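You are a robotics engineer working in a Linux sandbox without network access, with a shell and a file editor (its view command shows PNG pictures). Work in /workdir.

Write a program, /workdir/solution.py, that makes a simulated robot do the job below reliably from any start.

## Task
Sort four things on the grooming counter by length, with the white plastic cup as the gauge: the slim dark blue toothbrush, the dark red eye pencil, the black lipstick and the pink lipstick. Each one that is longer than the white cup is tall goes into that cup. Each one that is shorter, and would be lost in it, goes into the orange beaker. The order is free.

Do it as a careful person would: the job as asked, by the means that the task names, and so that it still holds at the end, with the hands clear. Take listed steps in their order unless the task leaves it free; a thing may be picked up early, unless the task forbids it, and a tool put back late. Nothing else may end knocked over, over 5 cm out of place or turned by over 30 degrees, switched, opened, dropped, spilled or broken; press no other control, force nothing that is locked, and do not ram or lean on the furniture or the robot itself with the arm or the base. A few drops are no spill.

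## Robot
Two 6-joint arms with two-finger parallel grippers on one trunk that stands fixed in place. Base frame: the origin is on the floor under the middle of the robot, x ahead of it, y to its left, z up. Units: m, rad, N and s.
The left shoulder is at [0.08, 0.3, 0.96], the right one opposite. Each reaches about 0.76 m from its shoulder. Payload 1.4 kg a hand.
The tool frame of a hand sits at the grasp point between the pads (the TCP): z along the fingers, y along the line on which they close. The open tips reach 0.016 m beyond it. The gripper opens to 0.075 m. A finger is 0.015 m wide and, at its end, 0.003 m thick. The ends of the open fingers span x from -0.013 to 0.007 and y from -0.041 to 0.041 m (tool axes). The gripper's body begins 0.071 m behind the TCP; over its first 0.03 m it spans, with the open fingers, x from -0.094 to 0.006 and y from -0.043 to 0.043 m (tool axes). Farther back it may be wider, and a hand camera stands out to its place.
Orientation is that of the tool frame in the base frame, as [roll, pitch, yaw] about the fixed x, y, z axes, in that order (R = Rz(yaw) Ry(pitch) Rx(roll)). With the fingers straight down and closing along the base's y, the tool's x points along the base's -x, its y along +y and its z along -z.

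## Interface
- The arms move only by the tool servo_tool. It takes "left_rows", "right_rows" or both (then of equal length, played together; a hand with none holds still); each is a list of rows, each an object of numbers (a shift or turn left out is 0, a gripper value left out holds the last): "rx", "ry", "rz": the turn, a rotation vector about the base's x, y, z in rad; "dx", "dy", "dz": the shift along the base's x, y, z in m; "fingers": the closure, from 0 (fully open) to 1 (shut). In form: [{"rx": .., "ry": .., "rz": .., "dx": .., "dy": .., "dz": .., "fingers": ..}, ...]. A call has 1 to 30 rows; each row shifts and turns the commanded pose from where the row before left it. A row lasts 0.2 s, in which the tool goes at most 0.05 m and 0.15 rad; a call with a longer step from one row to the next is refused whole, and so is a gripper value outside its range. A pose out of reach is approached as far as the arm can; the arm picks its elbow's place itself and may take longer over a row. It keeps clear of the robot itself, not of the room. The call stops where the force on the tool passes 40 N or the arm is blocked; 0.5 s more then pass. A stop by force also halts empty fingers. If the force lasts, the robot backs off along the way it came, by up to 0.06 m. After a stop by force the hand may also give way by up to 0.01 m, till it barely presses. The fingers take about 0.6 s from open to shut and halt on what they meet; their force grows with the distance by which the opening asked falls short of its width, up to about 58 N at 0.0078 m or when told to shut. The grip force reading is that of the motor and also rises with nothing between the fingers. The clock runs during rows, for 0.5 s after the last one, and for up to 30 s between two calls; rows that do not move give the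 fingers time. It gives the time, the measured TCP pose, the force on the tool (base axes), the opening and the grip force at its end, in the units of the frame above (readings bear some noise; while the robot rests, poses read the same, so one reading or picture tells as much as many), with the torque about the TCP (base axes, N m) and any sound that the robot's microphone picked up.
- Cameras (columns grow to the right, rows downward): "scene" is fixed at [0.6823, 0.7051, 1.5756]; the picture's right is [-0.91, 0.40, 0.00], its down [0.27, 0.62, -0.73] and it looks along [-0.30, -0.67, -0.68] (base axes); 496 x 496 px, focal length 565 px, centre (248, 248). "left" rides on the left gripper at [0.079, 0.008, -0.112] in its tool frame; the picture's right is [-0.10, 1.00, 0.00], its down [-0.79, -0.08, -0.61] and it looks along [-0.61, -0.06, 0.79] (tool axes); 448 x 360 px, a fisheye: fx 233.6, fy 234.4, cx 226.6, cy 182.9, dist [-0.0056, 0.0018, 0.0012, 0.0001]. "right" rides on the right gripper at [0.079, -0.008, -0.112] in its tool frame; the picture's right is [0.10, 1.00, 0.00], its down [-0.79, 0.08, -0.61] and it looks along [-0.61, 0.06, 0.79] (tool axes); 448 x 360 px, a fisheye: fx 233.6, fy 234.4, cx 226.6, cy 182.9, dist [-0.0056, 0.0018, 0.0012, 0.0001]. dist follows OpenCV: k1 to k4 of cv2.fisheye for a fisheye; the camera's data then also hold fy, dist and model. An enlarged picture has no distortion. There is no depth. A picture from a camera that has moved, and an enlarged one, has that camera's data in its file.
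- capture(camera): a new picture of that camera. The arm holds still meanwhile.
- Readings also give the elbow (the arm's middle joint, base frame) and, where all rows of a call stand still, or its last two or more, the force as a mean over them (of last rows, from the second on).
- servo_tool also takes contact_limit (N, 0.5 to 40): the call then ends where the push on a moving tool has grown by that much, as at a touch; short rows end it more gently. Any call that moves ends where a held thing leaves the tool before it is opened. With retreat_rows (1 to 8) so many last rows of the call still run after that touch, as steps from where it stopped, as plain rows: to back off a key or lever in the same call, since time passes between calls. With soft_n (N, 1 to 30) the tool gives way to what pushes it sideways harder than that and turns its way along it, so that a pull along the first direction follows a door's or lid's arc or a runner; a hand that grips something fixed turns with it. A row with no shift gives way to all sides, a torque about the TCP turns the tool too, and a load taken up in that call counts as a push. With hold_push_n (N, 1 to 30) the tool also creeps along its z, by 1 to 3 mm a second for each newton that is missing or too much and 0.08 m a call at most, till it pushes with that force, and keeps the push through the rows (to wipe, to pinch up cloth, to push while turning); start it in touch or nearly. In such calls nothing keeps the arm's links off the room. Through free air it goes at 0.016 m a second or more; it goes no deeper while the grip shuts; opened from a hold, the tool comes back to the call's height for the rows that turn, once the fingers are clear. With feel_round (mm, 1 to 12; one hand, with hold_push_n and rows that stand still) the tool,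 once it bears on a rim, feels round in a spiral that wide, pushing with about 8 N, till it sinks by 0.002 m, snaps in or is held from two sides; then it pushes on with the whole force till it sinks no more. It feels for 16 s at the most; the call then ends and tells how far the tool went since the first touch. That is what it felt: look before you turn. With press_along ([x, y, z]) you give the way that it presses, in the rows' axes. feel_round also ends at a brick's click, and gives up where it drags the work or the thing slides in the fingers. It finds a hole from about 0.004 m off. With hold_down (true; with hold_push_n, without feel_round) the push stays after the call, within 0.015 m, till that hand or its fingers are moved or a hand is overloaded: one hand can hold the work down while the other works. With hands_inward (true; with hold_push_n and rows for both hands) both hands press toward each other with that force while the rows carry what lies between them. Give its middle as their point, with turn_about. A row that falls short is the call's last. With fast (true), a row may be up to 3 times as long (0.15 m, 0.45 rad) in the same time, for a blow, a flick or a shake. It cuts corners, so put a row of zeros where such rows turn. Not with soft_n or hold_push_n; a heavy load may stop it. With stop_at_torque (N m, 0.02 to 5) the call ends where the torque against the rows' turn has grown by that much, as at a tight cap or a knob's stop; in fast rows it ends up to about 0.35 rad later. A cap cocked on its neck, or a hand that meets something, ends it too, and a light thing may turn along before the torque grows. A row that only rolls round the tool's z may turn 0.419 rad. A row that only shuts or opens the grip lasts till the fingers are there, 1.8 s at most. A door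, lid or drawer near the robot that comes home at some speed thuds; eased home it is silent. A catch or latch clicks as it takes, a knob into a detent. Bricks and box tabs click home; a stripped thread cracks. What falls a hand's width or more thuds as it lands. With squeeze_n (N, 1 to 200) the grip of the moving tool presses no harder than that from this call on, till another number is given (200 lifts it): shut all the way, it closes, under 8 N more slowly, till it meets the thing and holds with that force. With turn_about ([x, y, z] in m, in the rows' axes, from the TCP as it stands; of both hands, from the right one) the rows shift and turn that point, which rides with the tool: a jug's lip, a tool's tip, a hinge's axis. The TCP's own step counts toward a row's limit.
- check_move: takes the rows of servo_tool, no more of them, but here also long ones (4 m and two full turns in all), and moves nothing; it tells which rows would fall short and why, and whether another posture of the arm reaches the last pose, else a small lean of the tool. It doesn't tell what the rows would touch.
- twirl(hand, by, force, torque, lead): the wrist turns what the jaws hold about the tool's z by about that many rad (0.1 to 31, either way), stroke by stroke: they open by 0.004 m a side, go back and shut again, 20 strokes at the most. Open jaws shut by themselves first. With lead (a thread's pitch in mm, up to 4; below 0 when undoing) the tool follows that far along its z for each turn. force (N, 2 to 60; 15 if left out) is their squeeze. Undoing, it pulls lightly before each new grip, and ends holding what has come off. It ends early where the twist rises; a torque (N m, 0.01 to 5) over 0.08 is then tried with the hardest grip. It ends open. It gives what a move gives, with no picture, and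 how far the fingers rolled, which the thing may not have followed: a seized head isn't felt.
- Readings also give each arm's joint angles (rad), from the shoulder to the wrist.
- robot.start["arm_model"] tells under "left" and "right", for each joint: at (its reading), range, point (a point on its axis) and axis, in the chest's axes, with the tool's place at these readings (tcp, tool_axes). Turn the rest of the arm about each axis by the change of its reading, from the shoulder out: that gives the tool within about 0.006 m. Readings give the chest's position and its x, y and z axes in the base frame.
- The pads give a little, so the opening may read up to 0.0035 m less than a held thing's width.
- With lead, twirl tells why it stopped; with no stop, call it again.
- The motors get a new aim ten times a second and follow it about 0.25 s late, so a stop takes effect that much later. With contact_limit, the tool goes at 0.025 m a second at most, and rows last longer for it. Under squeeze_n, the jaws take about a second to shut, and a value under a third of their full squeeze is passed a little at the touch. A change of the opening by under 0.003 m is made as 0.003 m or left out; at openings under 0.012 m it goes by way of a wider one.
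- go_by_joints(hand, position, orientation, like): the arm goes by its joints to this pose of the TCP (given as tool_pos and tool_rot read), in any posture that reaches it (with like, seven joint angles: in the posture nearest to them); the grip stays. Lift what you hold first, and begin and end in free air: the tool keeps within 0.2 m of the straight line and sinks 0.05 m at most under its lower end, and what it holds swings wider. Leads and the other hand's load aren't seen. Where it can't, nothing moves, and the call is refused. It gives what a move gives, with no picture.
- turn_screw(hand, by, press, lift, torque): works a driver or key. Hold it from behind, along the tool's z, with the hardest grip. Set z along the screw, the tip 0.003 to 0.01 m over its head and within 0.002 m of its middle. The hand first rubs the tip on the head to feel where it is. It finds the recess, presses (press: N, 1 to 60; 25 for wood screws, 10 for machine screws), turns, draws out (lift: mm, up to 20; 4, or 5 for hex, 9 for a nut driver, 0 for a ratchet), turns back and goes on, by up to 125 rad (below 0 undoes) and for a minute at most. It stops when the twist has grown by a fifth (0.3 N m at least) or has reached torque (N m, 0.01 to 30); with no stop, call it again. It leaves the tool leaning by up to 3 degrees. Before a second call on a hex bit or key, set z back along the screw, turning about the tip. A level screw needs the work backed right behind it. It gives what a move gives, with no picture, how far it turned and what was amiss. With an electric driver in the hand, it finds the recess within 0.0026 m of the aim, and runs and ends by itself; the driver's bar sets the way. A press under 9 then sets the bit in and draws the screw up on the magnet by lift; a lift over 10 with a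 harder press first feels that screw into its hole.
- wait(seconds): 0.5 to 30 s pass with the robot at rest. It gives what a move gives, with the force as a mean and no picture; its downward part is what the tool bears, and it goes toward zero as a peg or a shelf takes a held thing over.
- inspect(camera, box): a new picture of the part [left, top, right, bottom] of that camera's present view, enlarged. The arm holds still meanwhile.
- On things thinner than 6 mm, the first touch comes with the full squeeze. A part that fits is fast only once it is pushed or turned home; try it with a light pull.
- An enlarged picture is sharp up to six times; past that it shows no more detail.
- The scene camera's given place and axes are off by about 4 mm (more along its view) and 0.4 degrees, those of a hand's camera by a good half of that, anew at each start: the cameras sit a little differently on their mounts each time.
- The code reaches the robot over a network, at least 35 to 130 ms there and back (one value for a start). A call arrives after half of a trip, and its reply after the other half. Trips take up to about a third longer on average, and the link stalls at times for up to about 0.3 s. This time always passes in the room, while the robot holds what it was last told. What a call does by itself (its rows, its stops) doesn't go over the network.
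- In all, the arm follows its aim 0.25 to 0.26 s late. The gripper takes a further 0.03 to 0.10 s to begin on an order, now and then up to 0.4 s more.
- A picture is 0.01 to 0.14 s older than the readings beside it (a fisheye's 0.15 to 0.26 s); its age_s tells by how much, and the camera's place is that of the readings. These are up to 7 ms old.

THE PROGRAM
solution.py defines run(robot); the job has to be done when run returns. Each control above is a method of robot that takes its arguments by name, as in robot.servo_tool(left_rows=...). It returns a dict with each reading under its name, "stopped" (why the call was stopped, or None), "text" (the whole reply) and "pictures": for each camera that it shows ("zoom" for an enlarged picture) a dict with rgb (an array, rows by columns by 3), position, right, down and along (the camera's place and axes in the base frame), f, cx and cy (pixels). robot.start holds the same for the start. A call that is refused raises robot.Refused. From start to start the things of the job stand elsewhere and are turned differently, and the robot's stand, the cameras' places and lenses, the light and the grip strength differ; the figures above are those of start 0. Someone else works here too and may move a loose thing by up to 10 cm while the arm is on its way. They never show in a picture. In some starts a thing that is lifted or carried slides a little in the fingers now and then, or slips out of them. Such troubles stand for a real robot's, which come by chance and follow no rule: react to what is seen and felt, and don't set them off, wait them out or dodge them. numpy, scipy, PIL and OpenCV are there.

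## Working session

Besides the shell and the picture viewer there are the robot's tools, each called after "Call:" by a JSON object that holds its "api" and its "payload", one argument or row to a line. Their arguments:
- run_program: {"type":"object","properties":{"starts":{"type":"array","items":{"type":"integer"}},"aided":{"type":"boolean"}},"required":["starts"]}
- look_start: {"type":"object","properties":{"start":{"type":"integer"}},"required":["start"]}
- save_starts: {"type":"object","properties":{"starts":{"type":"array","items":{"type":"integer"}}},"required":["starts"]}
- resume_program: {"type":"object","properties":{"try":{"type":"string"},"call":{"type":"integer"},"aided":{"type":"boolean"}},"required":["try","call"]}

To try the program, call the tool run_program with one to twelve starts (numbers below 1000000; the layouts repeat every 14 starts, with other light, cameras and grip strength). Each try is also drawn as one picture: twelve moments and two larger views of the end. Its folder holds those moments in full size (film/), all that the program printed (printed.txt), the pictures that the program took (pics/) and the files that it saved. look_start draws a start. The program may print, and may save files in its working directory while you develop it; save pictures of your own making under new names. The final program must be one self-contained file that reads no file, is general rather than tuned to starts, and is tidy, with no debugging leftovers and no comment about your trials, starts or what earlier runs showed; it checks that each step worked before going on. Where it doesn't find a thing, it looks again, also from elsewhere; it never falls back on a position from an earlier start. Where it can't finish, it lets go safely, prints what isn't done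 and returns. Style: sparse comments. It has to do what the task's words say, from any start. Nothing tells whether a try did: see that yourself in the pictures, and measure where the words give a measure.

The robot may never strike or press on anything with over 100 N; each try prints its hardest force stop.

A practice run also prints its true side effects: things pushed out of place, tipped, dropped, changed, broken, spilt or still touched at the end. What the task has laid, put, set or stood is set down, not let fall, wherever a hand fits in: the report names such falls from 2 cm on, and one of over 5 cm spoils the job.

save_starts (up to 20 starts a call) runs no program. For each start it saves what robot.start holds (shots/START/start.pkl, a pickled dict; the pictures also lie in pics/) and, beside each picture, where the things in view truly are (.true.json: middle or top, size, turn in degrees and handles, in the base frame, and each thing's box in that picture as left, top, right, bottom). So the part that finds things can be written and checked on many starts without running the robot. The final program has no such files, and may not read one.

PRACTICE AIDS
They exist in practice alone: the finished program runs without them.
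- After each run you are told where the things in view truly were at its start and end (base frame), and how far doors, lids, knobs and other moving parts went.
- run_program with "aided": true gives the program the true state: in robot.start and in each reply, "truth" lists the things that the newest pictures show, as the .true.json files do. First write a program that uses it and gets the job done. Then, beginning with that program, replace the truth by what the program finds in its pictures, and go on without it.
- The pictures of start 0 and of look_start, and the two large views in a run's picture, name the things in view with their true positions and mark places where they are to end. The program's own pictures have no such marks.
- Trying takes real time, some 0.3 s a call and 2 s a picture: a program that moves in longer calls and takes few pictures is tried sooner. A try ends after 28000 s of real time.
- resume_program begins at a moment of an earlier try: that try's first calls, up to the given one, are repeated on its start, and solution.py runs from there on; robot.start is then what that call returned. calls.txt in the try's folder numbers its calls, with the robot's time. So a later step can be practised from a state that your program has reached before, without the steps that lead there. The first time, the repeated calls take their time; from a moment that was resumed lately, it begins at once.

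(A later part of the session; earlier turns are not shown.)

```bash
cd /workdir && ls && cat build.sh && wc -l src/*.py dev/*.py && cat src/p1.py
```

```text
__pycache__
build.sh
dev
pics
runs
shots
solution.py
src
start0
cd /workdir; if [ "$1" = final ]; then cat src/p[1-9].py > solution.py; else cat src/p[1-9].py dev/hook.py > solution.py; fi; python3 -m py_compile solution.py
   238 src/p1.py
   332 src/p2.py
   243 src/p3.py
   238 src/p4.py
   218 src/p5.py
    28 dev/arm0.py
    30 dev/base.py
    12 dev/base0.py
    70 dev/hook.py
    27 dev/kin.py
    17 dev/kin0.py
     7 dev/plot.py
    32 dev/pt.py
     6 dev/sub.py
    16 dev/t.py
    36 dev/t10.py
    24 dev/t11.py
    17 dev/t12.py
    13 dev/t13.py
    15 dev/t14.py
    35 dev/t2.py
    32 dev/t3.py
    33 dev/t4.py
     8 dev/t5.py
    11 dev/t6.py
    34 dev/t7.py
    16 dev/t8.py
    13 dev/t9.py
     8 dev/truth.py
   100 dev/vis0.py
    37 dev/vt.py
  1946 total
"""Sorts the grooming things by length: those longer than the white cup is tall go into it, the rest into the beaker.

One Kalman filter holds the things' poses and the errors of arms and cameras, and is corrected by fitting outlines
to every picture. Grasps, insertions and paths are searched anew against that model before each step.
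"""
from dataclasses import dataclass

import cv2
import numpy as np
from scipy.spatial.transform import Rotation

X, Y, Z = np.eye(3)
TOP = 0.85
OPENING = 0.075


# ---------------------------------------------------------------- geometry

def unit(v):
    return v / col(norm(v) + 1e-12)


def dot(a, b):
    return np.einsum("...k,...k", a, b)


def norm(v):
    return np.sqrt(dot(v, v))


def col(v):
    return np.asarray(v, float)[..., None]


def ramp(x, low, high):
    return np.clip((x - low) / (high - low), 0, 1)


def turn(vector):
    vector = np.asarray(vector, float)
    return Rotation.from_rotvec(vector.reshape(-1, 3)).as_matrix().reshape(vector.shape + (3,))


def about(axis, angle):
    return turn(col(angle) * axis)


def rotvec(R):
    return Rotation.from_matrix(R.reshape(-1, 3, 3)).as_rotvec().reshape(R.shape[:-1])


def flip(R):
    return np.swapaxes(R, -1, -2)


def apply(R, v):
    return (R @ col(v))[..., 0]


def level(heading):
    return col(np.cos(heading)) * X + col(np.sin(heading)) * Y


def across(axis):
    first = unit(np.cross(axis, [0.31, 0.52, 0.8]))
    return first, unit(np.cross(axis, first))


def facing(heading, pitch, roll=0.0):
    """Tool orientation with the fingers pitched outward from straight down."""
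    return about(Z, heading) @ about(Y, np.pi - np.asarray(pitch)) @ about(Z, roll)


def resample(rows, at, to):
    return np.stack([np.interp(to, at, column) for column in rows.T], 1)


def minimise(cost, low, high, rng, seeds=None, count=400, rounds=6, spread=0.15):
    """Random search that narrows in on its best samples; cost takes rows of parameters."""
    low, high = np.array(low, float), np.array(high, float)
    points = rng.uniform(low, high, (3 * count, len(low))) if seeds is None else np.atleast_2d(seeds)
    values = cost(points)
    for k in range(rounds):
        best = np.argsort(values)[:max(3, count // (10 + 8 * k))]
        noise = rng.normal(0, spread * 0.65 ** k, (count, len(low))) * (rng.random((count, len(low))) < 0.7)
        fresh = np.clip(points[rng.choice(best, count)] + noise * (high - low), low, high)
        points, values = np.vstack([points[best], fresh]), np.r_[values[best], cost(fresh)]
    return points[values.argmin()], values.min()


# ---------------------------------------------------------------- the arm's build

UPPER, FORE, BEND, WRIST = 0.264, np.hypot(0.245, 0.06), np.arctan2(0.06, 0.245), 0.074
WRIST_TO_TCP = np.array([0.044, 0, 0.1663])
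FLANGE = about(Y, np.pi / 2)
JOINT_LOW = np.array([-2.5, -1.53, 0.38, -1.536, 0.035, -2.059])
JOINT_HIGH = np.array([2.5, 2.059, 3.05, 1.536, 3.107, 2.059])
FINGER_TIP = np.array([[0.007, 0.016], [-0.008, 0.016]])
# The finger's outline in the hand camera: x, distance outward from the pad, z.
FINGER_EDGE = np.array([[6.5, 21.8, -49], [6.5, 6.7, -13], [6.5, 1.9, 13.5], [4, 0, 15.2], [-8, 0, 13.2],
                        [-25, 0, -10.1], [-50, 0, -48.9]]) / 1000


def root(side):
    return np.array([0.06, 0.3 * side, 0.96])


def forward(side, q):
    """TCP position and orientation, and a point on each joint's axis with that axis."""
    heading = about(Z, -side * q[..., 0])
    fore = heading @ about(Y, q[..., 1] + q[..., 2] - np.pi / 2)
    wrist = fore @ about(Y, q[..., 3])
    link = wrist @ about(Z, side * (q[..., 4] - np.pi / 2))
    R = link @ about(X, -side * q[..., 5]) @ FLANGE
    shoulder = root(side) + 0.02 * heading[..., 0]
    elbow = shoulder + UPPER * (heading @ about(Y, q[..., 1]))[..., 2]
    joint = elbow + fore @ [0.245, 0, 0.06]
    centre = joint + WRIST * wrist[..., 0]
    points = np.stack([shoulder - 0.02 * heading[..., 0], shoulder, elbow, joint, centre, centre], -2)
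    axes = np.stack([-side * heading[..., 2], *[heading[..., 1]] * 3, side * wrist[..., 2], -side * link[..., 0]], -2)
    return centre + R @ WRIST_TO_TCP, R, points, axes


def inverse(side, p, R):
    """Joint angles; past full stretch the elbow angle runs on below its limit."""
    centre = p - R @ WRIST_TO_TCP - root(side)
    heading = np.arctan2(centre[..., 1], centre[..., 0])
    M = about(Z, -heading) @ R @ FLANGE.T
    dip = np.arctan2(-M[..., 2, 0], M[..., 0, 0])
    r = norm(centre[..., :2]) - 0.02 - WRIST * np.cos(dip)
    z = centre[..., 2] + WRIST * np.sin(dip)
    c = (r * r + z * z - UPPER ** 2 - FORE ** 2) / (2 * UPPER * FORE)
    bend = np.arccos(np.clip(c, -1, 1)) - np.maximum(c - 1, 0)
    lift = np.arctan2(r, z) - np.arctan2(FORE * np.sin(bend), UPPER + FORE * np.cos(bend))
    elbow = bend + BEND
    return np.stack([-side * heading, lift, elbow, dip - lift - elbow + np.pi / 2,
                     np.pi / 2 + side * np.arcsin(np.clip(M[..., 1, 0], -1, 1)),
                     -side * np.arctan2(-M[..., 1, 2], M[..., 1, 1])], -1)


def hand_balls():
    """Balls that fill the shut hand: x, y, z in the tool frame, radius, and how y moves with the opening."""
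    fingers = []
    for z in (0.013, 0.007, 0.0, -0.008, -0.018, -0.03, -0.043, -0.056):
        half = np.interp(z, [-0.05, -0.013, 0.016], [0.012, 0.0045, 0.002])
        radius = max(half, 0.003)
        back = np.interp(z, [-0.06, -0.051, -0.036, 0.016], [-0.098, -0.088, -0.053, -0.008])
        for x in np.linspace(0.007 - radius, back + radius, 3 if z > 0.005 else 4):
            fingers += [(x, s * half, z, radius, s / 2) for s in (1, -1)]
    body = [(x, y, -0.075, 0.018, 0) for x in (-0.08, -0.044, -0.008) for y in (-0.03, 0, 0.03)]
    motor = [(-0.044, 0, z, 0.036, 0) for z in (-0.11, -0.145, -0.18)] + [(-0.075, 0, -0.103, 0.024, 0)]
    camera = [(0.087, 0, -0.122, 0.024, 0)] + [(x, 0, -0.126, 0.012, 0) for x in (0.0, 0.025, 0.05)]
    return np.array(fingers + body + motor + camera)


HAND = hand_balls()
RADII = np.r_[HAND[:, 3], [0.045] * 12]
BEHIND_TIPS = np.r_[HAND[:, 2] < -0.025, [True] * 12]


def arm_balls(side, q, width):
    """Centres of the balls that fill hand and arm."""
    p, R, points, axes = forward(side, q)
    hand = HAND[:, :3] + col(col(width) * HAND[:, 4]) * Y
    steps = col([0.2, 0.4, 0.6, 0.8, 1.0])
    links = [points[..., [k], :] * (1 - steps) + points[..., [k + 1], :] * steps for k in (1, 2)]
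    wrist = points[..., [4], :] + side * axes[..., [4], :] * col([0.03, 0.07])
    return np.concatenate([p[..., None, :] + hand @ flip(R), wrist, *links], -2)


def wrist_load(side, q):
    """Gravity's torque on each joint, by which the wrist sags."""
    p, R, points, axes = forward(side, q)
    weight = np.cross((p + R @ [-0.04, 0, -0.11])[..., None, :] - points, -6.9 * Z)
    weight[..., 3, :] += np.cross(points[..., 4, :] - points[..., 3, :], -6.1 * Z)
    return dot(weight, axes) * [0, 0, 0, 1, 1, 0]


# ---------------------------------------------------------------- the things

@dataclass(eq=False)
class Thing:
    """A solid of revolution; a part is (colour, from, its radius, to, its radius) along the axis from the foot."""
    name: str
    length: float
    radius: float
    parts: list
    grip: tuple = ()
    wall: tuple = ()
    slot: slice = None
    foot: np.ndarray = None
    axis: np.ndarray = None
    known: bool = False
    seen: bool = False
    place: object = None

    @property
    def size(self):
        return self.length * norm(self.axis)

    @property
    def middle(self):
        return self.foot + self.axis * self.length / 2

    @property
    def lies(self):
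        return bool(abs(unit(self.axis)[2]) < 0.3)

    @property
    def slim(self):
        return self.length > 15 * self.radius


def make_things():
    return [
        Thing("white cup", 0.096, 0.0435, [("plain", 0.094, 0.0427, 0.096, 0.0427), ("plain", 0.002, 0.0323, 0.086, 0.039)],
              wall=(0.031, 0.040, 0.0035)),
        Thing("orange beaker", 0.08, 0.0445, [("orange", 0.0005, 0.0347, 0.08, 0.0447)], wall=(0.033, 0.043, 0.002)),
        Thing("pink lipstick", 0.072, 0.01, [("pink", 0.0003, 0.0096, 0.0703, 0.0098)], (0.056, 0.063)),
        Thing("black lipstick", 0.072, 0.01, [("black", 0.0003, 0.0095, 0.0703, 0.0096)], (0.056, 0.063)),
        Thing("eye pencil", 0.13, 0.0037, [("red", 0, 0.0039, 0.119, 0.0039), ("wood", 0.12, 0.003, 0.126, 0.002)],
              (0.097, 0.109)),
        Thing("toothbrush", 0.186, 0.005, [("blue", 0.0035, 0.005, 0.0475, 0.0056), ("blue", 0.098, 0.0048, 0.155, 0.0026)],
              (0.1, 0.125)),
    ]


def distance_to(thing, points):
    """Distance of points from a thing's surface, or from a vessel's wall."""
    offset = points - thing.foot
    along = offset @ unit(thing.axis)
    out = np.sqrt(np.maximum(np.einsum("...k,...k", offset, offset) - along ** 2, 0))
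    length = thing.size
    if thing.wall:
        low, high, half = thing.wall
        return np.hypot(out - low - (high - low) * ramp(along, 0, length), along - np.clip(along, 0, length)) - half
    out, beyond = out - thing.radius, np.abs(along - length / 2) - length / 2
    return np.hypot(np.maximum(out, 0), np.maximum(beyond, 0)) + np.minimum(np.maximum(out, beyond), 0)
```

```bash
cd /workdir && cat src/p2.py
```

```text
# ---------------------------------------------------------------- the filter and the arms

class Filter:
    def __init__(self, size=76):
        self.x, self.P, self.used = np.zeros(size), np.eye(size), 0

    def add(self, mean, sd):
        slot = slice(self.used, self.used + len(mean))
        self.used = slot.stop
        self.reset(slot, mean, np.diag(sd))
        return slot

    def reset(self, slot, mean, spread):
        self.P[slot], self.P[:, slot] = 0, 0
        self.x[slot] = mean
        self.loosen(slot, spread)

    def loosen(self, slot, spread):
        """Adds uncertainty; each row of spread is one standard deviation in some direction."""
        self.P[slot, slot] += spread.T @ spread + 1e-10 * np.eye(spread.shape[1])


class Arm:
    """Its errors in the filter: joint zeros (6), base shift and turn (6), wrist sag (2), camera mount (3)."""
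    MEAN = np.array([0, 4, 0, 18, 0, 0, 3.5, 0, 0, 0, -8, 0, 5, 7.5, 0, 0, 0]) / 1000
    SD = np.array([7, 10, 10, 30, 25, 50, 5, 3.5, 3, 6, 6, 2, 3.5, 4.5, 2, 2, 2.5]) / 1000
    BACKLASH = np.array([-2.6, -0.7, -0.2, -0.3, -1.1, -0.7]) / 1000
    FRICTION = np.array([3.3, 12, 8, 7, 4, 5]) / 1000

    def __init__(self, robot, name, side, belief):
        self.robot, self.name, self.side, self.belief = robot, name, side, belief
        self.slot = belief.add(self.MEAN, self.SD)
        self.errors = belief.x[self.slot]
        self.way = np.zeros(6)
        self.read(robot.start)

    def read(self, reply):
        self.p = np.array(reply[self.name + "_tool_pos"])
        self.R = Rotation.from_euler("xyz", reply[self.name + "_tool_rot"]).as_matrix()
        self.q = inverse(self.side, self.p, self.R)
        self.width = reply[self.name + "_width"]

    def offsets(self, q, way):
        return self.errors[:6] + wrist_load(self.side, q) * np.r_[0, 0, 0, self.errors[12:14], 0] + self.BACKLASH * way

    def tool(self):
        """Where the tool truly is."""
        p, R = forward(self.side, self.q + self.offsets(self.q, self.way))[:2]
        lean = turn(self.errors[9:12])
        return root(self.side) + self.errors[6:9] + lean @ (p - root(self.side)), lean @ R

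    def joints_for(self, p, R):
        """The joint readings at which the tool truly has this pose."""
        lean = turn(self.errors[9:12])
        q = inverse(self.side, root(self.side) + (p - root(self.side) - self.errors[6:9]) @ lean, lean.T @ R)
        return q - self.offsets(q, 0)

    def sensitivity(self, point):
        """How a point that rides on the tool shifts and turns with each error."""
        R, points, axes = forward(self.side, self.q)[1:]
        joints = np.hstack([np.cross(axes, point - points), axes])
        base = np.block([[np.eye(3), np.zeros((3, 3))], [np.cross(np.eye(3), point - root(self.side)), np.eye(3)]])
        sag = (joints * col(wrist_load(self.side, self.q)))[3:5]
        return np.vstack([joints, base, sag, np.hstack([R.T, np.zeros((3, 3))])]).T

    def balls(self):
        return arm_balls(self.side, inverse(self.side, *self.tool()), self.width)

    def play(self, rows, **options):
        """Runs rows; False if they were cut short."""
        for k in range(0, len(rows), 30):
            reply = self.robot.servo_tool(**{self.name + "_rows": rows[k:k + 30]}, **options)
            self.read(reply)
            if reply["stopped"] or any("out of reach" in key for key in reply):
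                return False
        return True

    def follow(self, path, pace):
        """Goes from where it is through these joint angles, leading each joint by the lag that its friction makes."""
        path = np.vstack([self.q, path])
        path = resample(path, np.arange(len(path)), np.linspace(0, len(path) - 1, 20 * len(path)))
        p, R = forward(self.side, path)[:2]
        effort = np.maximum(norm(np.diff(p, axis=0)), norm(rotvec(R[1:] @ flip(R[:-1]))) / 3.5)
        effort = np.r_[0, np.cumsum(effort + 1e-9)]
        t = np.linspace(0, 1, int(1.3 * effort[-1] / pace) + 3)
        path = resample(path, effort, effort[-1] * t * t * (3 - 2 * t))
        ways, turning = [self.way], path[0]
        for q in path[1:]:
            moved = np.abs(q - turning) > 0.0007
            ways.append(np.where(moved, np.sign(q - turning), ways[-1]))
            turning = np.where(moved, q, turning)
        p, R = forward(self.side, path + self.FRICTION * ways)[:2]
        rows = []
        for shift, spin in zip(np.diff(p, axis=0), rotvec(R[1:] @ flip(R[:-1]))):
            count = int(max(norm(shift) / 0.045, norm(spin) / 0.14)) + 1
            rows += [dict(zip(("dx", "dy", "dz", "rx", "ry", "rz"), (np.r_[shift, spin] / count).tolist()))] * count
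        done = self.play(rows + [{}])
        self.way = ways[-1] * done
        self.belief.loosen(self.slot, np.eye(17)[:6] * 0.0015 * min(1, np.sqrt(effort[-1] / 0.2)))
        return done

    def glide(self, p, R, pace=0.012, exact=True):
        """Goes through these true poses, then takes up what is left of the last step."""
        path = self.joints_for(p, R).reshape(-1, 6)
        done = self.follow(path, pace)
        for _ in range(2 * exact):
            if done and norm(forward(self.side, path[-1])[0] - self.p) > 0.0015:
                done = self.follow(path[-1:], pace)
        return done

    def shift(self, offset, pace=0.012, exact=False):
        p, R = self.tool()
        return self.glide(p + col(np.linspace(0.2, 1, 5)) * offset, R, pace, exact)

    def open_to(self, width):
        return self.play([{"fingers": float(np.clip(1 - width / OPENING, 0, 1))}] + [{}])

    def shut(self):
        return self.play([{"fingers": 1.0}] + [{}] * 2, squeeze_n=20)


# ---------------------------------------------------------------- pictures

def sample(image, pixels):
    flat = pixels.reshape(-1, 2).astype(np.float32)
    grid = np.resize(flat, (len(flat) // 1000 + 1, 1000, 2))
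    values = cv2.remap(image, grid, None, cv2.INTER_LINEAR, borderMode=cv2.BORDER_REPLICATE)
    return values.reshape(-1, *image.shape[2:])[:len(flat)].reshape(pixels.shape[:-1] + image.shape[2:])


def outline(part, foot, axis, eye, sides, ends):
    """Points on a part's outline as seen from eye, their outward normals, places along the axis and radii."""
    colour, s0, r0, s1, r1 = part
    rim = s1 - s0 < r0 / 4
    sides *= not rim
    foot, axis = foot[..., None, :], axis[..., None, :]
    a, slope = unit(axis), (r1 - r0) / (s1 - s0)
    ray = foot + s0 * axis - eye
    height = dot(ray, a)
    away = ray - col(height) * a
    limb = np.arccos(np.clip((slope * height - r0) / (norm(away) + 1e-9), -1, 1))
    steps, arc = (np.arange(sides) + 0.5) / max(sides, 1), (2 * np.arange(ends) + 1) / ends - 1
    far, near = limb * arc, np.pi + (np.pi - limb) * arc
    angle = np.concatenate([limb + 0 * steps, -limb + 0 * steps, np.where(height > 0, far, near),
                            np.where(height + s1 - s0 < 0, far, near)], -1)
    share = np.r_[steps, steps, np.zeros(ends), np.ones(ends)]
    if colour == "plain" and not rim:
        angle, share = angle[..., :-ends], share[:-ends]
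    s, r = s0 + (s1 - s0) * share, r0 + (r1 - r0) * share
    radial = col(np.cos(angle)) * unit(away) + col(np.sin(angle)) * np.cross(a, unit(away))
    points = foot + col(s) * axis + col(r) * radial
    on_side = col(np.arange(len(s)) < 2 * sides)
    normals = unit(np.cross(np.where(on_side, a + slope * radial, np.cross(a, radial)), points - eye))
    return points, normals * col(np.sign(dot(normals, radial))), s, r


class View:
    """A picture, its colours relative to the counter's, and its camera's pose as the filter has it."""

    def __init__(self, picture, world, arm=None):
        self.world, self.arm = world, arm
        u, _, vt = np.linalg.svd(np.c_[picture["right"], picture["down"], picture["along"]])
        self.given = np.array(picture["position"], float), u @ vt
        self.focal = np.array([picture["f"], picture.get("fy", picture["f"])])
        self.centre = np.array([picture["cx"], picture["cy"]]) - 0.5
        self.fisheye = picture["dist"] if picture.get("model") == "fisheye" else None
        light = np.log(cv2.GaussianBlur(picture["rgb"].astype(np.float32), (0, 0), 0.7) + 8)
        self.tones = np.dstack([light[..., 0] - light[..., 1], light[..., 2] - light[..., 1], light.mean(2)])
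        self.shape = np.array(light.shape[1::-1])
        self.locate()
        if arm not in world.counter_tone:
            pixels = self.project(np.stack(np.mgrid[0.48:0.72:0.006, -0.45:0.45:0.006, TOP:TOP + 1], -1).reshape(-1, 3))
            tones = sample(self.tones, pixels[self.within(pixels)])
            world.counter_tone[arm] = np.median(tones[tones[:, 2] > np.percentile(tones[:, 2], 90) - 0.6], 0)
        self.tones -= world.counter_tone[arm]
        red, blue, light = cv2.split(self.tones)
        rose, tint = ramp(blue + 0.15 * red, 0, 0.08), np.hypot(red, blue)
        self.colours = {
            "pink": rose * ramp(red, 0.18, 0.32) * ramp(red, 0.62, 0.52),
            "red": rose * ramp(red + blue, 0.12, 0.26) * ramp(red, 0.04, 0.12) * ramp(light, -0.15, -0.35),
            "wood": ramp(red - blue, 0.08, 0.24) * ramp(blue, 0, -0.06),
            "orange": ramp(red, 0.2, 0.36) * ramp(-blue - 0.1 * red, 0, 0.06) * ramp(blue + 0.68 * red, 0, 0.06),
            "blue": ramp(blue - red, 0.25, 0.6) * ramp(blue, 0.15, 0.3),
            "black": ramp(light, -0.6, -1.0) * ramp(tint, 0.3, 0.2),
            "plain": ramp(tint, 0.26, 0.18) * ramp(light, -1.4, -1.0),
            "bare": ramp(tint, 0.13, 0.08) * ramp(light, -1.1, -0.8),
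        }
        # The direction of edges, as a doubled angle, and how plainly they run that way.
        scale = max(1.5, 0.0025 * self.focal[0] / (0.25 if arm else 1.0))
        smooth = cv2.GaussianBlur(self.tones, (0, 0), scale / 3)
        gx, gy = (cv2.Sobel(smooth, -1, *order) * scale / 8 for order in ((1, 0), (0, 1)))
        xx, yy, xy = (cv2.GaussianBlur(dot(a, b), (0, 0), scale) for a, b in ((gx, gx), (gy, gy), (gx, gy)))
        self.grain = np.dstack([xx - yy, 2 * xy]) / (xx + yy + 0.0008)[..., None]

    def locate(self):
        """Sets the camera's pose, and how it shifts and turns with each value in the filter."""
        x, (eye, axes) = self.world.belief.x, self.given
        self.slopes = np.zeros((6, len(x)))
        if self.arm:
            p, R = self.arm.tool()
            self.eye = p + R @ ((eye - self.arm.p) @ self.arm.R + self.arm.errors[14:])
            self.axes = R @ self.arm.R.T @ axes
            self.slopes[:, self.arm.slot] = self.arm.sensitivity(self.eye)
        else:
            self.eye, self.axes = eye + x[:3], turn(x[3:6]) @ axes
            self.slopes[:, :6] = np.eye(6)

    def project(self, points):
        d = (points - self.eye) @ self.axes
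        if self.fisheye is None:
            return d[..., :2] / np.maximum(d[..., 2:], 1e-2) * self.focal + self.centre
        r = np.hypot(d[..., 0], d[..., 1]) + 1e-12
        angle = np.arctan2(r, d[..., 2])
        bent = angle * np.polyval(np.r_[self.fisheye[::-1], 1], angle * angle)
        return d[..., :2] * col(bent / r) * self.focal + self.centre

    def within(self, pixels):
        inside = np.all((pixels > 3) & (pixels < self.shape - 4), -1)
        return inside if self.fisheye is None else inside & (norm(pixels - self.centre) < 240)

    def pixel(self, points):
        """How much of the room one pixel spans at these points."""
        return norm(points - self.eye) / self.focal[0]

    def shade(self):
        """Paints how far off the robot and each known thing stand at every pixel, to tell what they hide."""
        def depths(centres, radii, bias):
            image = np.full(self.shape[::-1], 9, np.float32)
            far = norm(centres - self.eye)
            pixels, sizes = self.project(centres), radii / self.pixel(centres) + 1.5
            for k in np.argsort(-far):
                if far[k] > 1.3 * radii[k] and np.abs(pixels[k]).max() < 3000:
                    cv2.circle(image, pixels[k].round().astype(int), round(sizes[k]), float(far[k] - bias), -1)
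            return image

        self.depth, self.nearest = {}, {}
        for arm in self.world.arms:
            centres = arm.balls()
            own = norm(centres - self.eye) < 0.07
            self.depth[arm] = depths(centres[~own], RADII[~own] + (0.001 if arm is self.arm else 0.004), 0.015)
        for thing in self.world.things:
            if thing.known:
                self.depth[thing] = depths(*thing_balls(thing), -0.004)

    def visible(self, points, pixels, itself=None):
        if itself not in self.nearest:
            self.nearest[itself] = np.min([image for owner, image in self.depth.items() if owner is not itself], 0)
        depth = self.nearest[itself]
        spot = np.clip(pixels.round().astype(int), 0, self.shape - 1)
        return self.within(pixels) & (norm(points - self.eye) < depth[spot[..., 1], spot[..., 0]])

    def support(self, thing, foot, axis, slack):
        """For poses of a thing: how much of its outline shows its colour, and how much of it is in sight."""
        found = sight = 0
        shares = np.sqrt([part[3] - part[1] + 8 * thing.radius * bool(thing.wall) for part in thing.parts])
        for part, share in zip(thing.parts, shares / shares.sum()):
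            points, normals, s, r = outline(part, foot, axis, self.eye, 5, 6 if thing.wall else 1)
            pixel = self.pixel(points)
            gap = 2.5 * pixel + slack
            inner = points - normals * col(np.minimum(gap, 0.85 * r))
            pixels = self.project(np.stack([inner, points + normals * col(gap)]))
            match, outside = sample(self.colours[part[0]], pixels)
            if part[0] == "plain":
                x, y = np.moveaxis(unit(pixels[1] - pixels[0]), -1, 0)
                match *= ramp(dot(sample(self.grain, pixels.mean(0)), np.stack([x * x - y * y, 2 * x * y], -1)), 0.2, 0.8)
            else:
                match *= 1 - outside * self.visible(inner, pixels[1], thing)
            weight = self.visible(inner, pixels[0], thing) * ramp(r / pixel, 0.3, 2) * share / len(r)
            found, sight = found + dot(weight, match), sight + weight.sum(-1)
        return found, sight

    def edges(self, colour, points, normals, reach):
        """Looks for the edge across each outline point: how far out it lies (px), its weight, and px per metre."""
        pixels = self.project(points)
        steps = (self.project(points[:, None] + 1e-4 * np.eye(3)) - pixels[:, None]) / 1e-4
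        tangent = np.einsum("nk,nkj->nj", np.cross(normals, unit(points - self.eye)), steps)
        outward = unit(tangent[:, ::-1] * [1, -1])
        outward *= col(np.sign(dot(outward, np.einsum("nk,nkj->nj", normals, steps))))
        t = np.arange(-int(3 * reach) - 4, int(3 * reach) + 4.1, 0.5)
        line = pixels[:, None] + outward[:, None] * col(t)
        tones = sample(self.tones, line) * np.float32([1.5, 1.5, 1])
        strength = norm(tones[:, 6:-2] - tones[:, 2:-6])
        if colour == "plain":
            strength *= 0.6
        else:
            match = sample(self.colours[colour], line)
            strength *= np.clip(match[:, :-8] - 0.8 * match[:, 8:], 0, 1)
        t = t[4:-4]
        votes = strength ** 3 * np.exp(-0.5 * (t / reach) ** 2)
        total = votes.sum(1) + 1e-12
        offset = votes @ t / total
        scatter = dot(votes, (t - col(offset)) ** 2) / total
        offset += 0.3 * (colour != "plain")
        weight = total / (total + 0.01) / (0.5 + scatter) / (1 + (offset / reach) ** 2)
        return offset, weight * self.within(pixels), np.einsum("nkj,nj->nk", steps, outward)

    def measure(self, thing, narrowing):
        """Rows for the filter from a thing's outline: slopes, offsets and weights."""
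        for part in [part for part in thing.parts if part[0] != "wood"]:
            points, normals, s, r = outline(part, thing.foot, thing.axis, self.eye, 10, 12 if thing.wall else 3)
            clear = self.visible(points, self.project(points + normals * col(2 * self.pixel(points))), thing)
            reach = np.clip(narrowing * 0.004 / self.pixel(thing.middle), 1.2, 7)
            offset, weight, gain = self.edges(part[0], points, normals, reach)
            slopes = -np.c_[gain, np.cross(points - self.eye, gain)] @ self.slopes
            slopes[:, thing.slot] += np.c_[gain, gain * col(s)]
            blur = 1 + (0.0006 / self.pixel(points)) ** 2
            yield slopes, offset, 0.3 * weight * clear * ramp(r / self.pixel(points), 0.3, 2) / blur

    def measure_fingers(self, narrowing):
        """Rows for the filter from the fingers' outline, which tell where the camera sits on the hand."""
        p, R = self.arm.tool()
        for side in (1, -1):
            corners = p + ((FINGER_EDGE + self.arm.width / 2 * Y) * [1, side, 1]) @ R.T
            shares = col([0.2, 0.5, 0.8])[:, None]
            points = (corners[:-1] + shares * np.diff(corners, axis=0)).reshape(-1, 3)
            normals = side * unit(np.cross(np.tile(np.diff(corners, axis=0), (3, 1)), self.eye - points))
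            offset, weight, gain = self.edges("black", points, normals, max(1.2, 6 * narrowing))
            slopes = np.zeros((len(points), len(self.world.belief.x)))
            slopes[:, self.arm.slot][:, 14:] = -gain @ R
            yield slopes, offset, 0.3 * weight


def thing_balls(thing):
    if not thing.wall:
        steps = np.linspace(thing.radius, thing.length - thing.radius, 24)
        return thing.foot + col(steps) * thing.axis, np.full(24, thing.radius)
    heights = np.linspace(0.006, thing.length - 0.006, 9)
    radii = np.interp(heights, [0, thing.length], thing.wall[:2]) - 0.003
    centres = thing.foot + col(heights) * thing.axis + col(radii) * level(np.linspace(0, 2 * np.pi, 28))[:, None]
    return centres.reshape(-1, 3), np.full(9 * 28, 0.006)
```

```bash
cd /workdir && cat src/p3.py
```

```text
# ---------------------------------------------------------------- the model of the counter

class World:
    """A thing's place is None on the counter, else the arm that holds it or the vessel that it is in."""
    CELL, CORNER, CELLS = 0.01, np.array([0.3, -0.75]), (70, 150)

    def __init__(self, robot):
        self.robot, self.rng = robot, np.random.default_rng(0)
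        self.belief = Filter()
        self.belief.add(np.zeros(6), [0.004] * 3 + [0.006] * 3)
        self.arms = [Arm(robot, "left", 1.0, self.belief), Arm(robot, "right", -1.0, self.belief)]
        self.things = make_things()
        self.cup, self.beaker, *self.items = self.things
        for thing in self.things:
            thing.slot = self.belief.add(np.r_[0, 0, 0, Z], [0.01] * 5 + [0.06])
            thing.foot, thing.axis = np.split(self.belief.x[thing.slot], 2)
        self.counter_tone, self.in_hand = {}, None
        self.edge = np.array([0.0, 0.0])
        self.clutter = np.zeros(self.CELLS)

    def put(self, thing, foot, axis, place=None):
        """Starts a thing's estimate afresh, as loose as its place leaves it; its size is kept."""
        along, slot = unit(thing.axis), thing.slot
        size_sd = np.sqrt(along @ self.belief.P[slot, slot][3:, 3:] @ along)
        a = unit(axis)
        spread = [np.r_[0, 0, 0, size_sd * a]]
        if place is not None:
            pivot = (place.tool()[0] - foot) @ a if isinstance(place, Arm) else thing.length / 2
            spread += [np.r_[0.004 * e, 0, 0, 0] for e in (X, Y, Z)] + [0.1 * np.r_[-pivot * e, e] for e in across(a)]
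        else:
            spread += [np.r_[sd * e, 0, 0, 0] for sd, e in zip((0.008, 0.008, 0.0004), (X, Y, Z))]
            spread += [0.1 * np.r_[-np.cross(Z, a) * thing.length / 2, np.cross(Z, a)]]
        self.belief.reset(slot, np.r_[foot, axis], np.array(spread))
        thing.known, thing.place = True, place

    def score(self, views, thing, foot, axis, slack=0.002):
        found, sight = np.sum([view.support(thing, foot, axis, slack) for view in views], 0)
        return found / (sight + 0.2)

    def poses(self, thing, place, upright, params):
        """Foot and axis for rows of search parameters."""
        scale = norm(thing.axis)
        if isinstance(place, Arm):
            p, R = place.tool()
            axis = (col(np.sin(params[:, 2])) * X + col(np.cos(params[:, 2])) * Z) @ R.T
            return p - col(params[:, 0]) * axis + col(params[:, 1]) * np.cross(axis, R[:, 1]), axis * scale
        if place is not None:
            foot = place.foot + col(params[:, 0]) * level(params[:, 1]) + 0.008 * Z
            return foot, unit(Z + params[:, 2:] @ [X, Y]) * scale
        spot = params[:, :2] @ [X, Y] + TOP * Z
        if upright:
            return spot, Z * scale + 0 * spot
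        axis = level(params[:, 2]) * scale
        return spot + thing.radius * Z - axis * thing.length / 2, axis

    def search_counter(self, views, thing, upright, around, radius):
        low = np.maximum(around[:2] - radius, [0.38, -0.7])
        high = np.minimum(around[:2] + radius, [0.9, 0.7])
        colour, s0, _, s1, _ = thing.parts[0]
        z = TOP + ((s0 + s1) / 2 if upright else thing.radius)
        grid = np.stack(np.mgrid[low[0]:high[0]:0.003, low[1]:high[1]:0.003, z:z + 0.5], -1).reshape(-1, 3)
        hits = np.full(len(grid), 1e-6)
        for view in views:
            pixels = view.project(grid)
            hits += sample(view.colours[colour], pixels) * view.visible(grid, pixels, thing)
        count = 12000 if colour == "plain" else 2500 if upright else 6000
        heading = self.rng.uniform(-np.pi, np.pi, count)
        spots = grid[self.rng.choice(len(grid), count, p=hits ** 3 / (hits ** 3).sum())]
        if not upright:
            spots = spots + col(thing.length / 2 - self.rng.uniform(s0, s1, count)) * level(heading)
        seeds = np.c_[spots[:, :2], heading]
        return self.refine(views, thing, None, upright, seeds, seeds.min(0) - 0.02, seeds.max(0) + 0.02, [0.008, 0.008, 0.1])

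    def other_way(self, views, thing, foot, axis):
        """The best lying pose near this one with the ends swapped."""
        middle = foot + axis * thing.length / 2 + col(np.linspace(-0.05, 0.05, 51)) * axis
        seeds = np.c_[middle[:, :2], np.full(51, np.arctan2(-axis[1], -axis[0]))]
        return self.refine(views, thing, None, False, seeds, seeds.min(0) - 0.1, seeds.max(0) + 0.1, [0.003, 0.003, 0.03])

    def refine(self, views, thing, place, upright, seeds, low, high, steps):
        def cost(params):
            foot, axis = self.poses(thing, place, upright, params)
            value = -self.score(views, thing, foot, axis)
            if place is None:
                reach = np.min([norm(params[:, :2] - root(arm.side)[:2]) for arm in self.arms], 0)
                value += 0.3 * ramp(reach, 0.72, 0.85) + 0.15 * (self.ground(params) > 0) + (self.inset(params) < -0.01)
            elif isinstance(place, Thing):
                stick = foot[:, None] + axis[:, None] * col(np.linspace(0.03, 1, 8) * thing.length)
                value += 30 * np.maximum(0.7 * thing.radius - distance_to(place, stick).min(1), 0)
            return value

        params, value = minimise(cost, low, high, self.rng, seeds, 250, 5, np.array(steps) / np.subtract(high, low))
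        foot, axis = self.poses(thing, place, upright, params[None])
        return -value, foot[0], axis[0], place

    def search_vessel(self, views, thing, vessel):
        low, high = [0, -4, -1.5, -1.5], [vessel.wall[0] - thing.radius, 4, 1.5, 1.5]
        seeds = self.rng.uniform(low, high, (4000, 4)) * np.c_[np.ones((4000, 2)), np.tile(self.rng.random((4000, 1)), 2)]
        return self.refine(views, thing, vessel, False, seeds, low, high, [0.005, 0.3, 0.1, 0.1])

    def search_hand(self, views, thing):
        p, R = thing.place.tool()
        axis = unit(thing.axis) @ R
        angle = np.arctan2(axis[0], axis[2])
        now = np.array([(p - thing.foot) @ R @ axis, (thing.foot - p) @ R @ np.cross(axis, Y), angle])
        span = np.array([0.04, 0.012, 0.9])
        seeds = now + span * self.rng.uniform(-1, 1, (2000, 3)) * self.rng.random((2000, 1))
        return self.refine(views, thing, thing.place, False, seeds, now - span, now + span, [0.004, 0.002, 0.06])

    def search(self, views, thing, wide):
        if isinstance(thing.place, Arm):
            return self.search_hand(views, thing)
        found = []
        if thing.place is None or wide:
            around, radius = (thing.middle, 0.14) if thing.known and not wide else (np.zeros(3), 2.0)
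            stances = [True] if thing.wall else [False] if thing.slim else [True, False]
            found += [self.search_counter(views, thing, upright, around, radius) for upright in stances]
            if thing.slim:
                found.append(self.other_way(views, thing, *found[0][1:3]))
        if not thing.wall:
            vessels = [v for v in (self.cup, self.beaker) if v.known and (wide and thing.known or v is thing.place)]
            found += [self.search_vessel(views, thing, vessel) for vessel in vessels]
        return max(found, key=lambda result: result[0])

    def recheck(self, views, things, wide):
        """Confirms each thing where it is thought to be; seeks it if it is wanted or that place is plainly empty."""
        for view in views:
            view.shade()
        for thing in things:
            found, sight = np.sum([view.support(thing, thing.foot, thing.axis, 0.002) for view in views], 0) * thing.known
            now, held = found / (sight + 0.2), isinstance(thing.place, Arm)
            thing.seen |= found > 0.45 * sight + 0.05
            if not (held or thing in wide or not thing.seen and (sight > 0.35 or not thing.known)):
                continue
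            value, foot, axis, place = self.search(views, thing, thing in wide)
            if value > (max(0.25, now + 0.02) if held else max(0.42, now + (0.03 if thing in wide else 0.15))):
                for content in self.items:
                    if content.place is thing:
                        content.foot += foot - thing.foot
                self.put(thing, foot, axis, place)
                thing.seen = True
                for view in views:
                    view.shade()

    def align(self, view, things):
        """Finds the hand camera's pose roughly; gives the change of the filter's values that it takes."""
        P = self.belief.P
        spread = np.linalg.cholesky(view.slopes @ P @ view.slopes.T + 1e-12 * np.eye(6))
        view.shade()

        def cost(params):
            shift, R = params @ spread.T[:, :3], flip(turn(params @ spread.T[:, 3:]))
            return 0.008 * dot(params, params) - sum(
                view.support(t, view.eye + apply(R, t.foot - view.eye - shift), R @ t.axis, 0.004)[0] for t in things)

        seeds = np.vstack([np.zeros(6), self.rng.normal(0, 1.2, (1500, 6))])
        params = minimise(cost, [-4] * 6, [4] * 6, self.rng, seeds, 200, 4, 0.06)[0]
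        return P @ view.slopes.T @ np.linalg.solve(spread.T, params)

    def fit(self, views, start):
        """The filter's update from all outlines; start is the part of the present values that is only a guess."""
        belief = self.belief
        prior, information = belief.x - start, np.linalg.inv(belief.P)
        pairs = []
        for view in views:
            for thing in self.things:
                found, sight = view.support(thing, thing.foot, thing.axis, 0.004) if thing.seen else (0, 0)
                if found > 0.3 * sight + 0.03:
                    pairs.append((view, thing))
        for narrowing in (1, 0.8, 0.6, 0.4, 0.3, 0.2, 0.2):
            rows = [row for view, thing in pairs for row in view.measure(thing, narrowing)]
            rows += [row for view in views if view.arm and view.arm.width > 0.07 for row in view.measure_fingers(narrowing)]
            H = information + sum(slopes.T @ (slopes * col(weight)) for slopes, _, weight in rows)
            pull = information @ (prior - belief.x) + sum(slopes.T @ (offset * weight) for slopes, offset, weight in rows)
            belief.x += np.linalg.solve(H, pull)
            for view in views:
                view.locate()
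        belief.P = np.linalg.inv(H)

    def update(self, views, wide=()):
        """Takes in new pictures: first the fixed camera's, whose pose is the surest, then the hands'."""
        things = [t for t in self.things if not isinstance(t.place, Thing) or t in wide]
        for thing in self.things:
            thing.seen = False
            if isinstance(thing.place, Arm):
                p, R = thing.place.tool()
                self.put(thing, p + R @ self.in_hand[0], R @ self.in_hand[1], thing.place)
            self.belief.loosen(thing.slot, 0.0003 * np.eye(6)[:2])
        fixed = [view for view in views if not view.arm]
        guess = np.zeros_like(self.belief.x)
        if fixed:
            self.recheck(fixed, things, wide)
            self.fit(fixed, guess)
        for view in views:
            if view.arm:
                view.locate()
                guess[view.arm.slot] = self.align(view, [t for t in things if t.known])[view.arm.slot]
        self.belief.x += guess
        for view in views:
            view.locate()
        self.recheck(views, things, wide)
        self.fit(views, guess)
        for thing in self.items:
            if isinstance(thing.place, Arm):
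                self.hold(thing, thing.place)

    def map_counter(self, views):
        """Finds the counter's front edge, and how high other things stand on it."""
        along = np.linspace(-0.45, 0.45, 90)

        def cost(params):
            line = col(params[:, :1] + params[:, 1:] * along) * X + col(along) * Y + TOP * Z
            inner, outer = (views[0].project(line + d * X) for d in (0.005, -0.005))
            step = np.minimum(norm(sample(views[0].tones, inner) - sample(views[0].tones, outer)), 0.25)
            return -(step * sample(views[0].colours["bare"], inner) * views[0].visible(line, inner)).mean(1)

        self.edge = minimise(cost, [0.35, -0.15], [0.55, 0.15], self.rng)[0]
        cells = np.stack(np.indices(self.CELLS), -1) * self.CELL + self.CORNER
        points = (cells @ [X, Y])[:, :, None] + col(TOP + np.arange(12) * 0.02) * Z
        bare = other = False
        for view in views:
            pixels = view.project(points)
            visible, match = view.visible(points, pixels), sample(view.colours["bare"], pixels)
            bare, other = bare | visible & (match > 0.6), other | visible & (match < 0.3)
        height = 0.02 * np.cumprod(other & ~bare, 2).sum(2) * (self.inset(points[:, :, 0]) > 0.02)
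        for thing in self.things:
            if thing.known:
                height[distance_to(thing, points[:, :, 0]) < (0.03 if thing.wall else 0.015)] = 0
        self.clutter = cv2.dilate(height, np.ones((3, 3)))

    def inset(self, points):
        """How far points lie behind the counter's front edge."""
        return points[..., 0] - self.edge[0] - self.edge[1] * points[..., 1]

    def ground(self, points):
        cell = np.clip(((points[..., :2] - self.CORNER) / self.CELL + 0.5).astype(int), 0, np.subtract(self.CELLS, 1))
        return self.clutter[cell[..., 0], cell[..., 1]]

    def hold(self, thing, arm):
        p, R = arm.tool()
        thing.place, self.in_hand = arm, ((thing.foot - p) @ R, thing.axis @ R)
```

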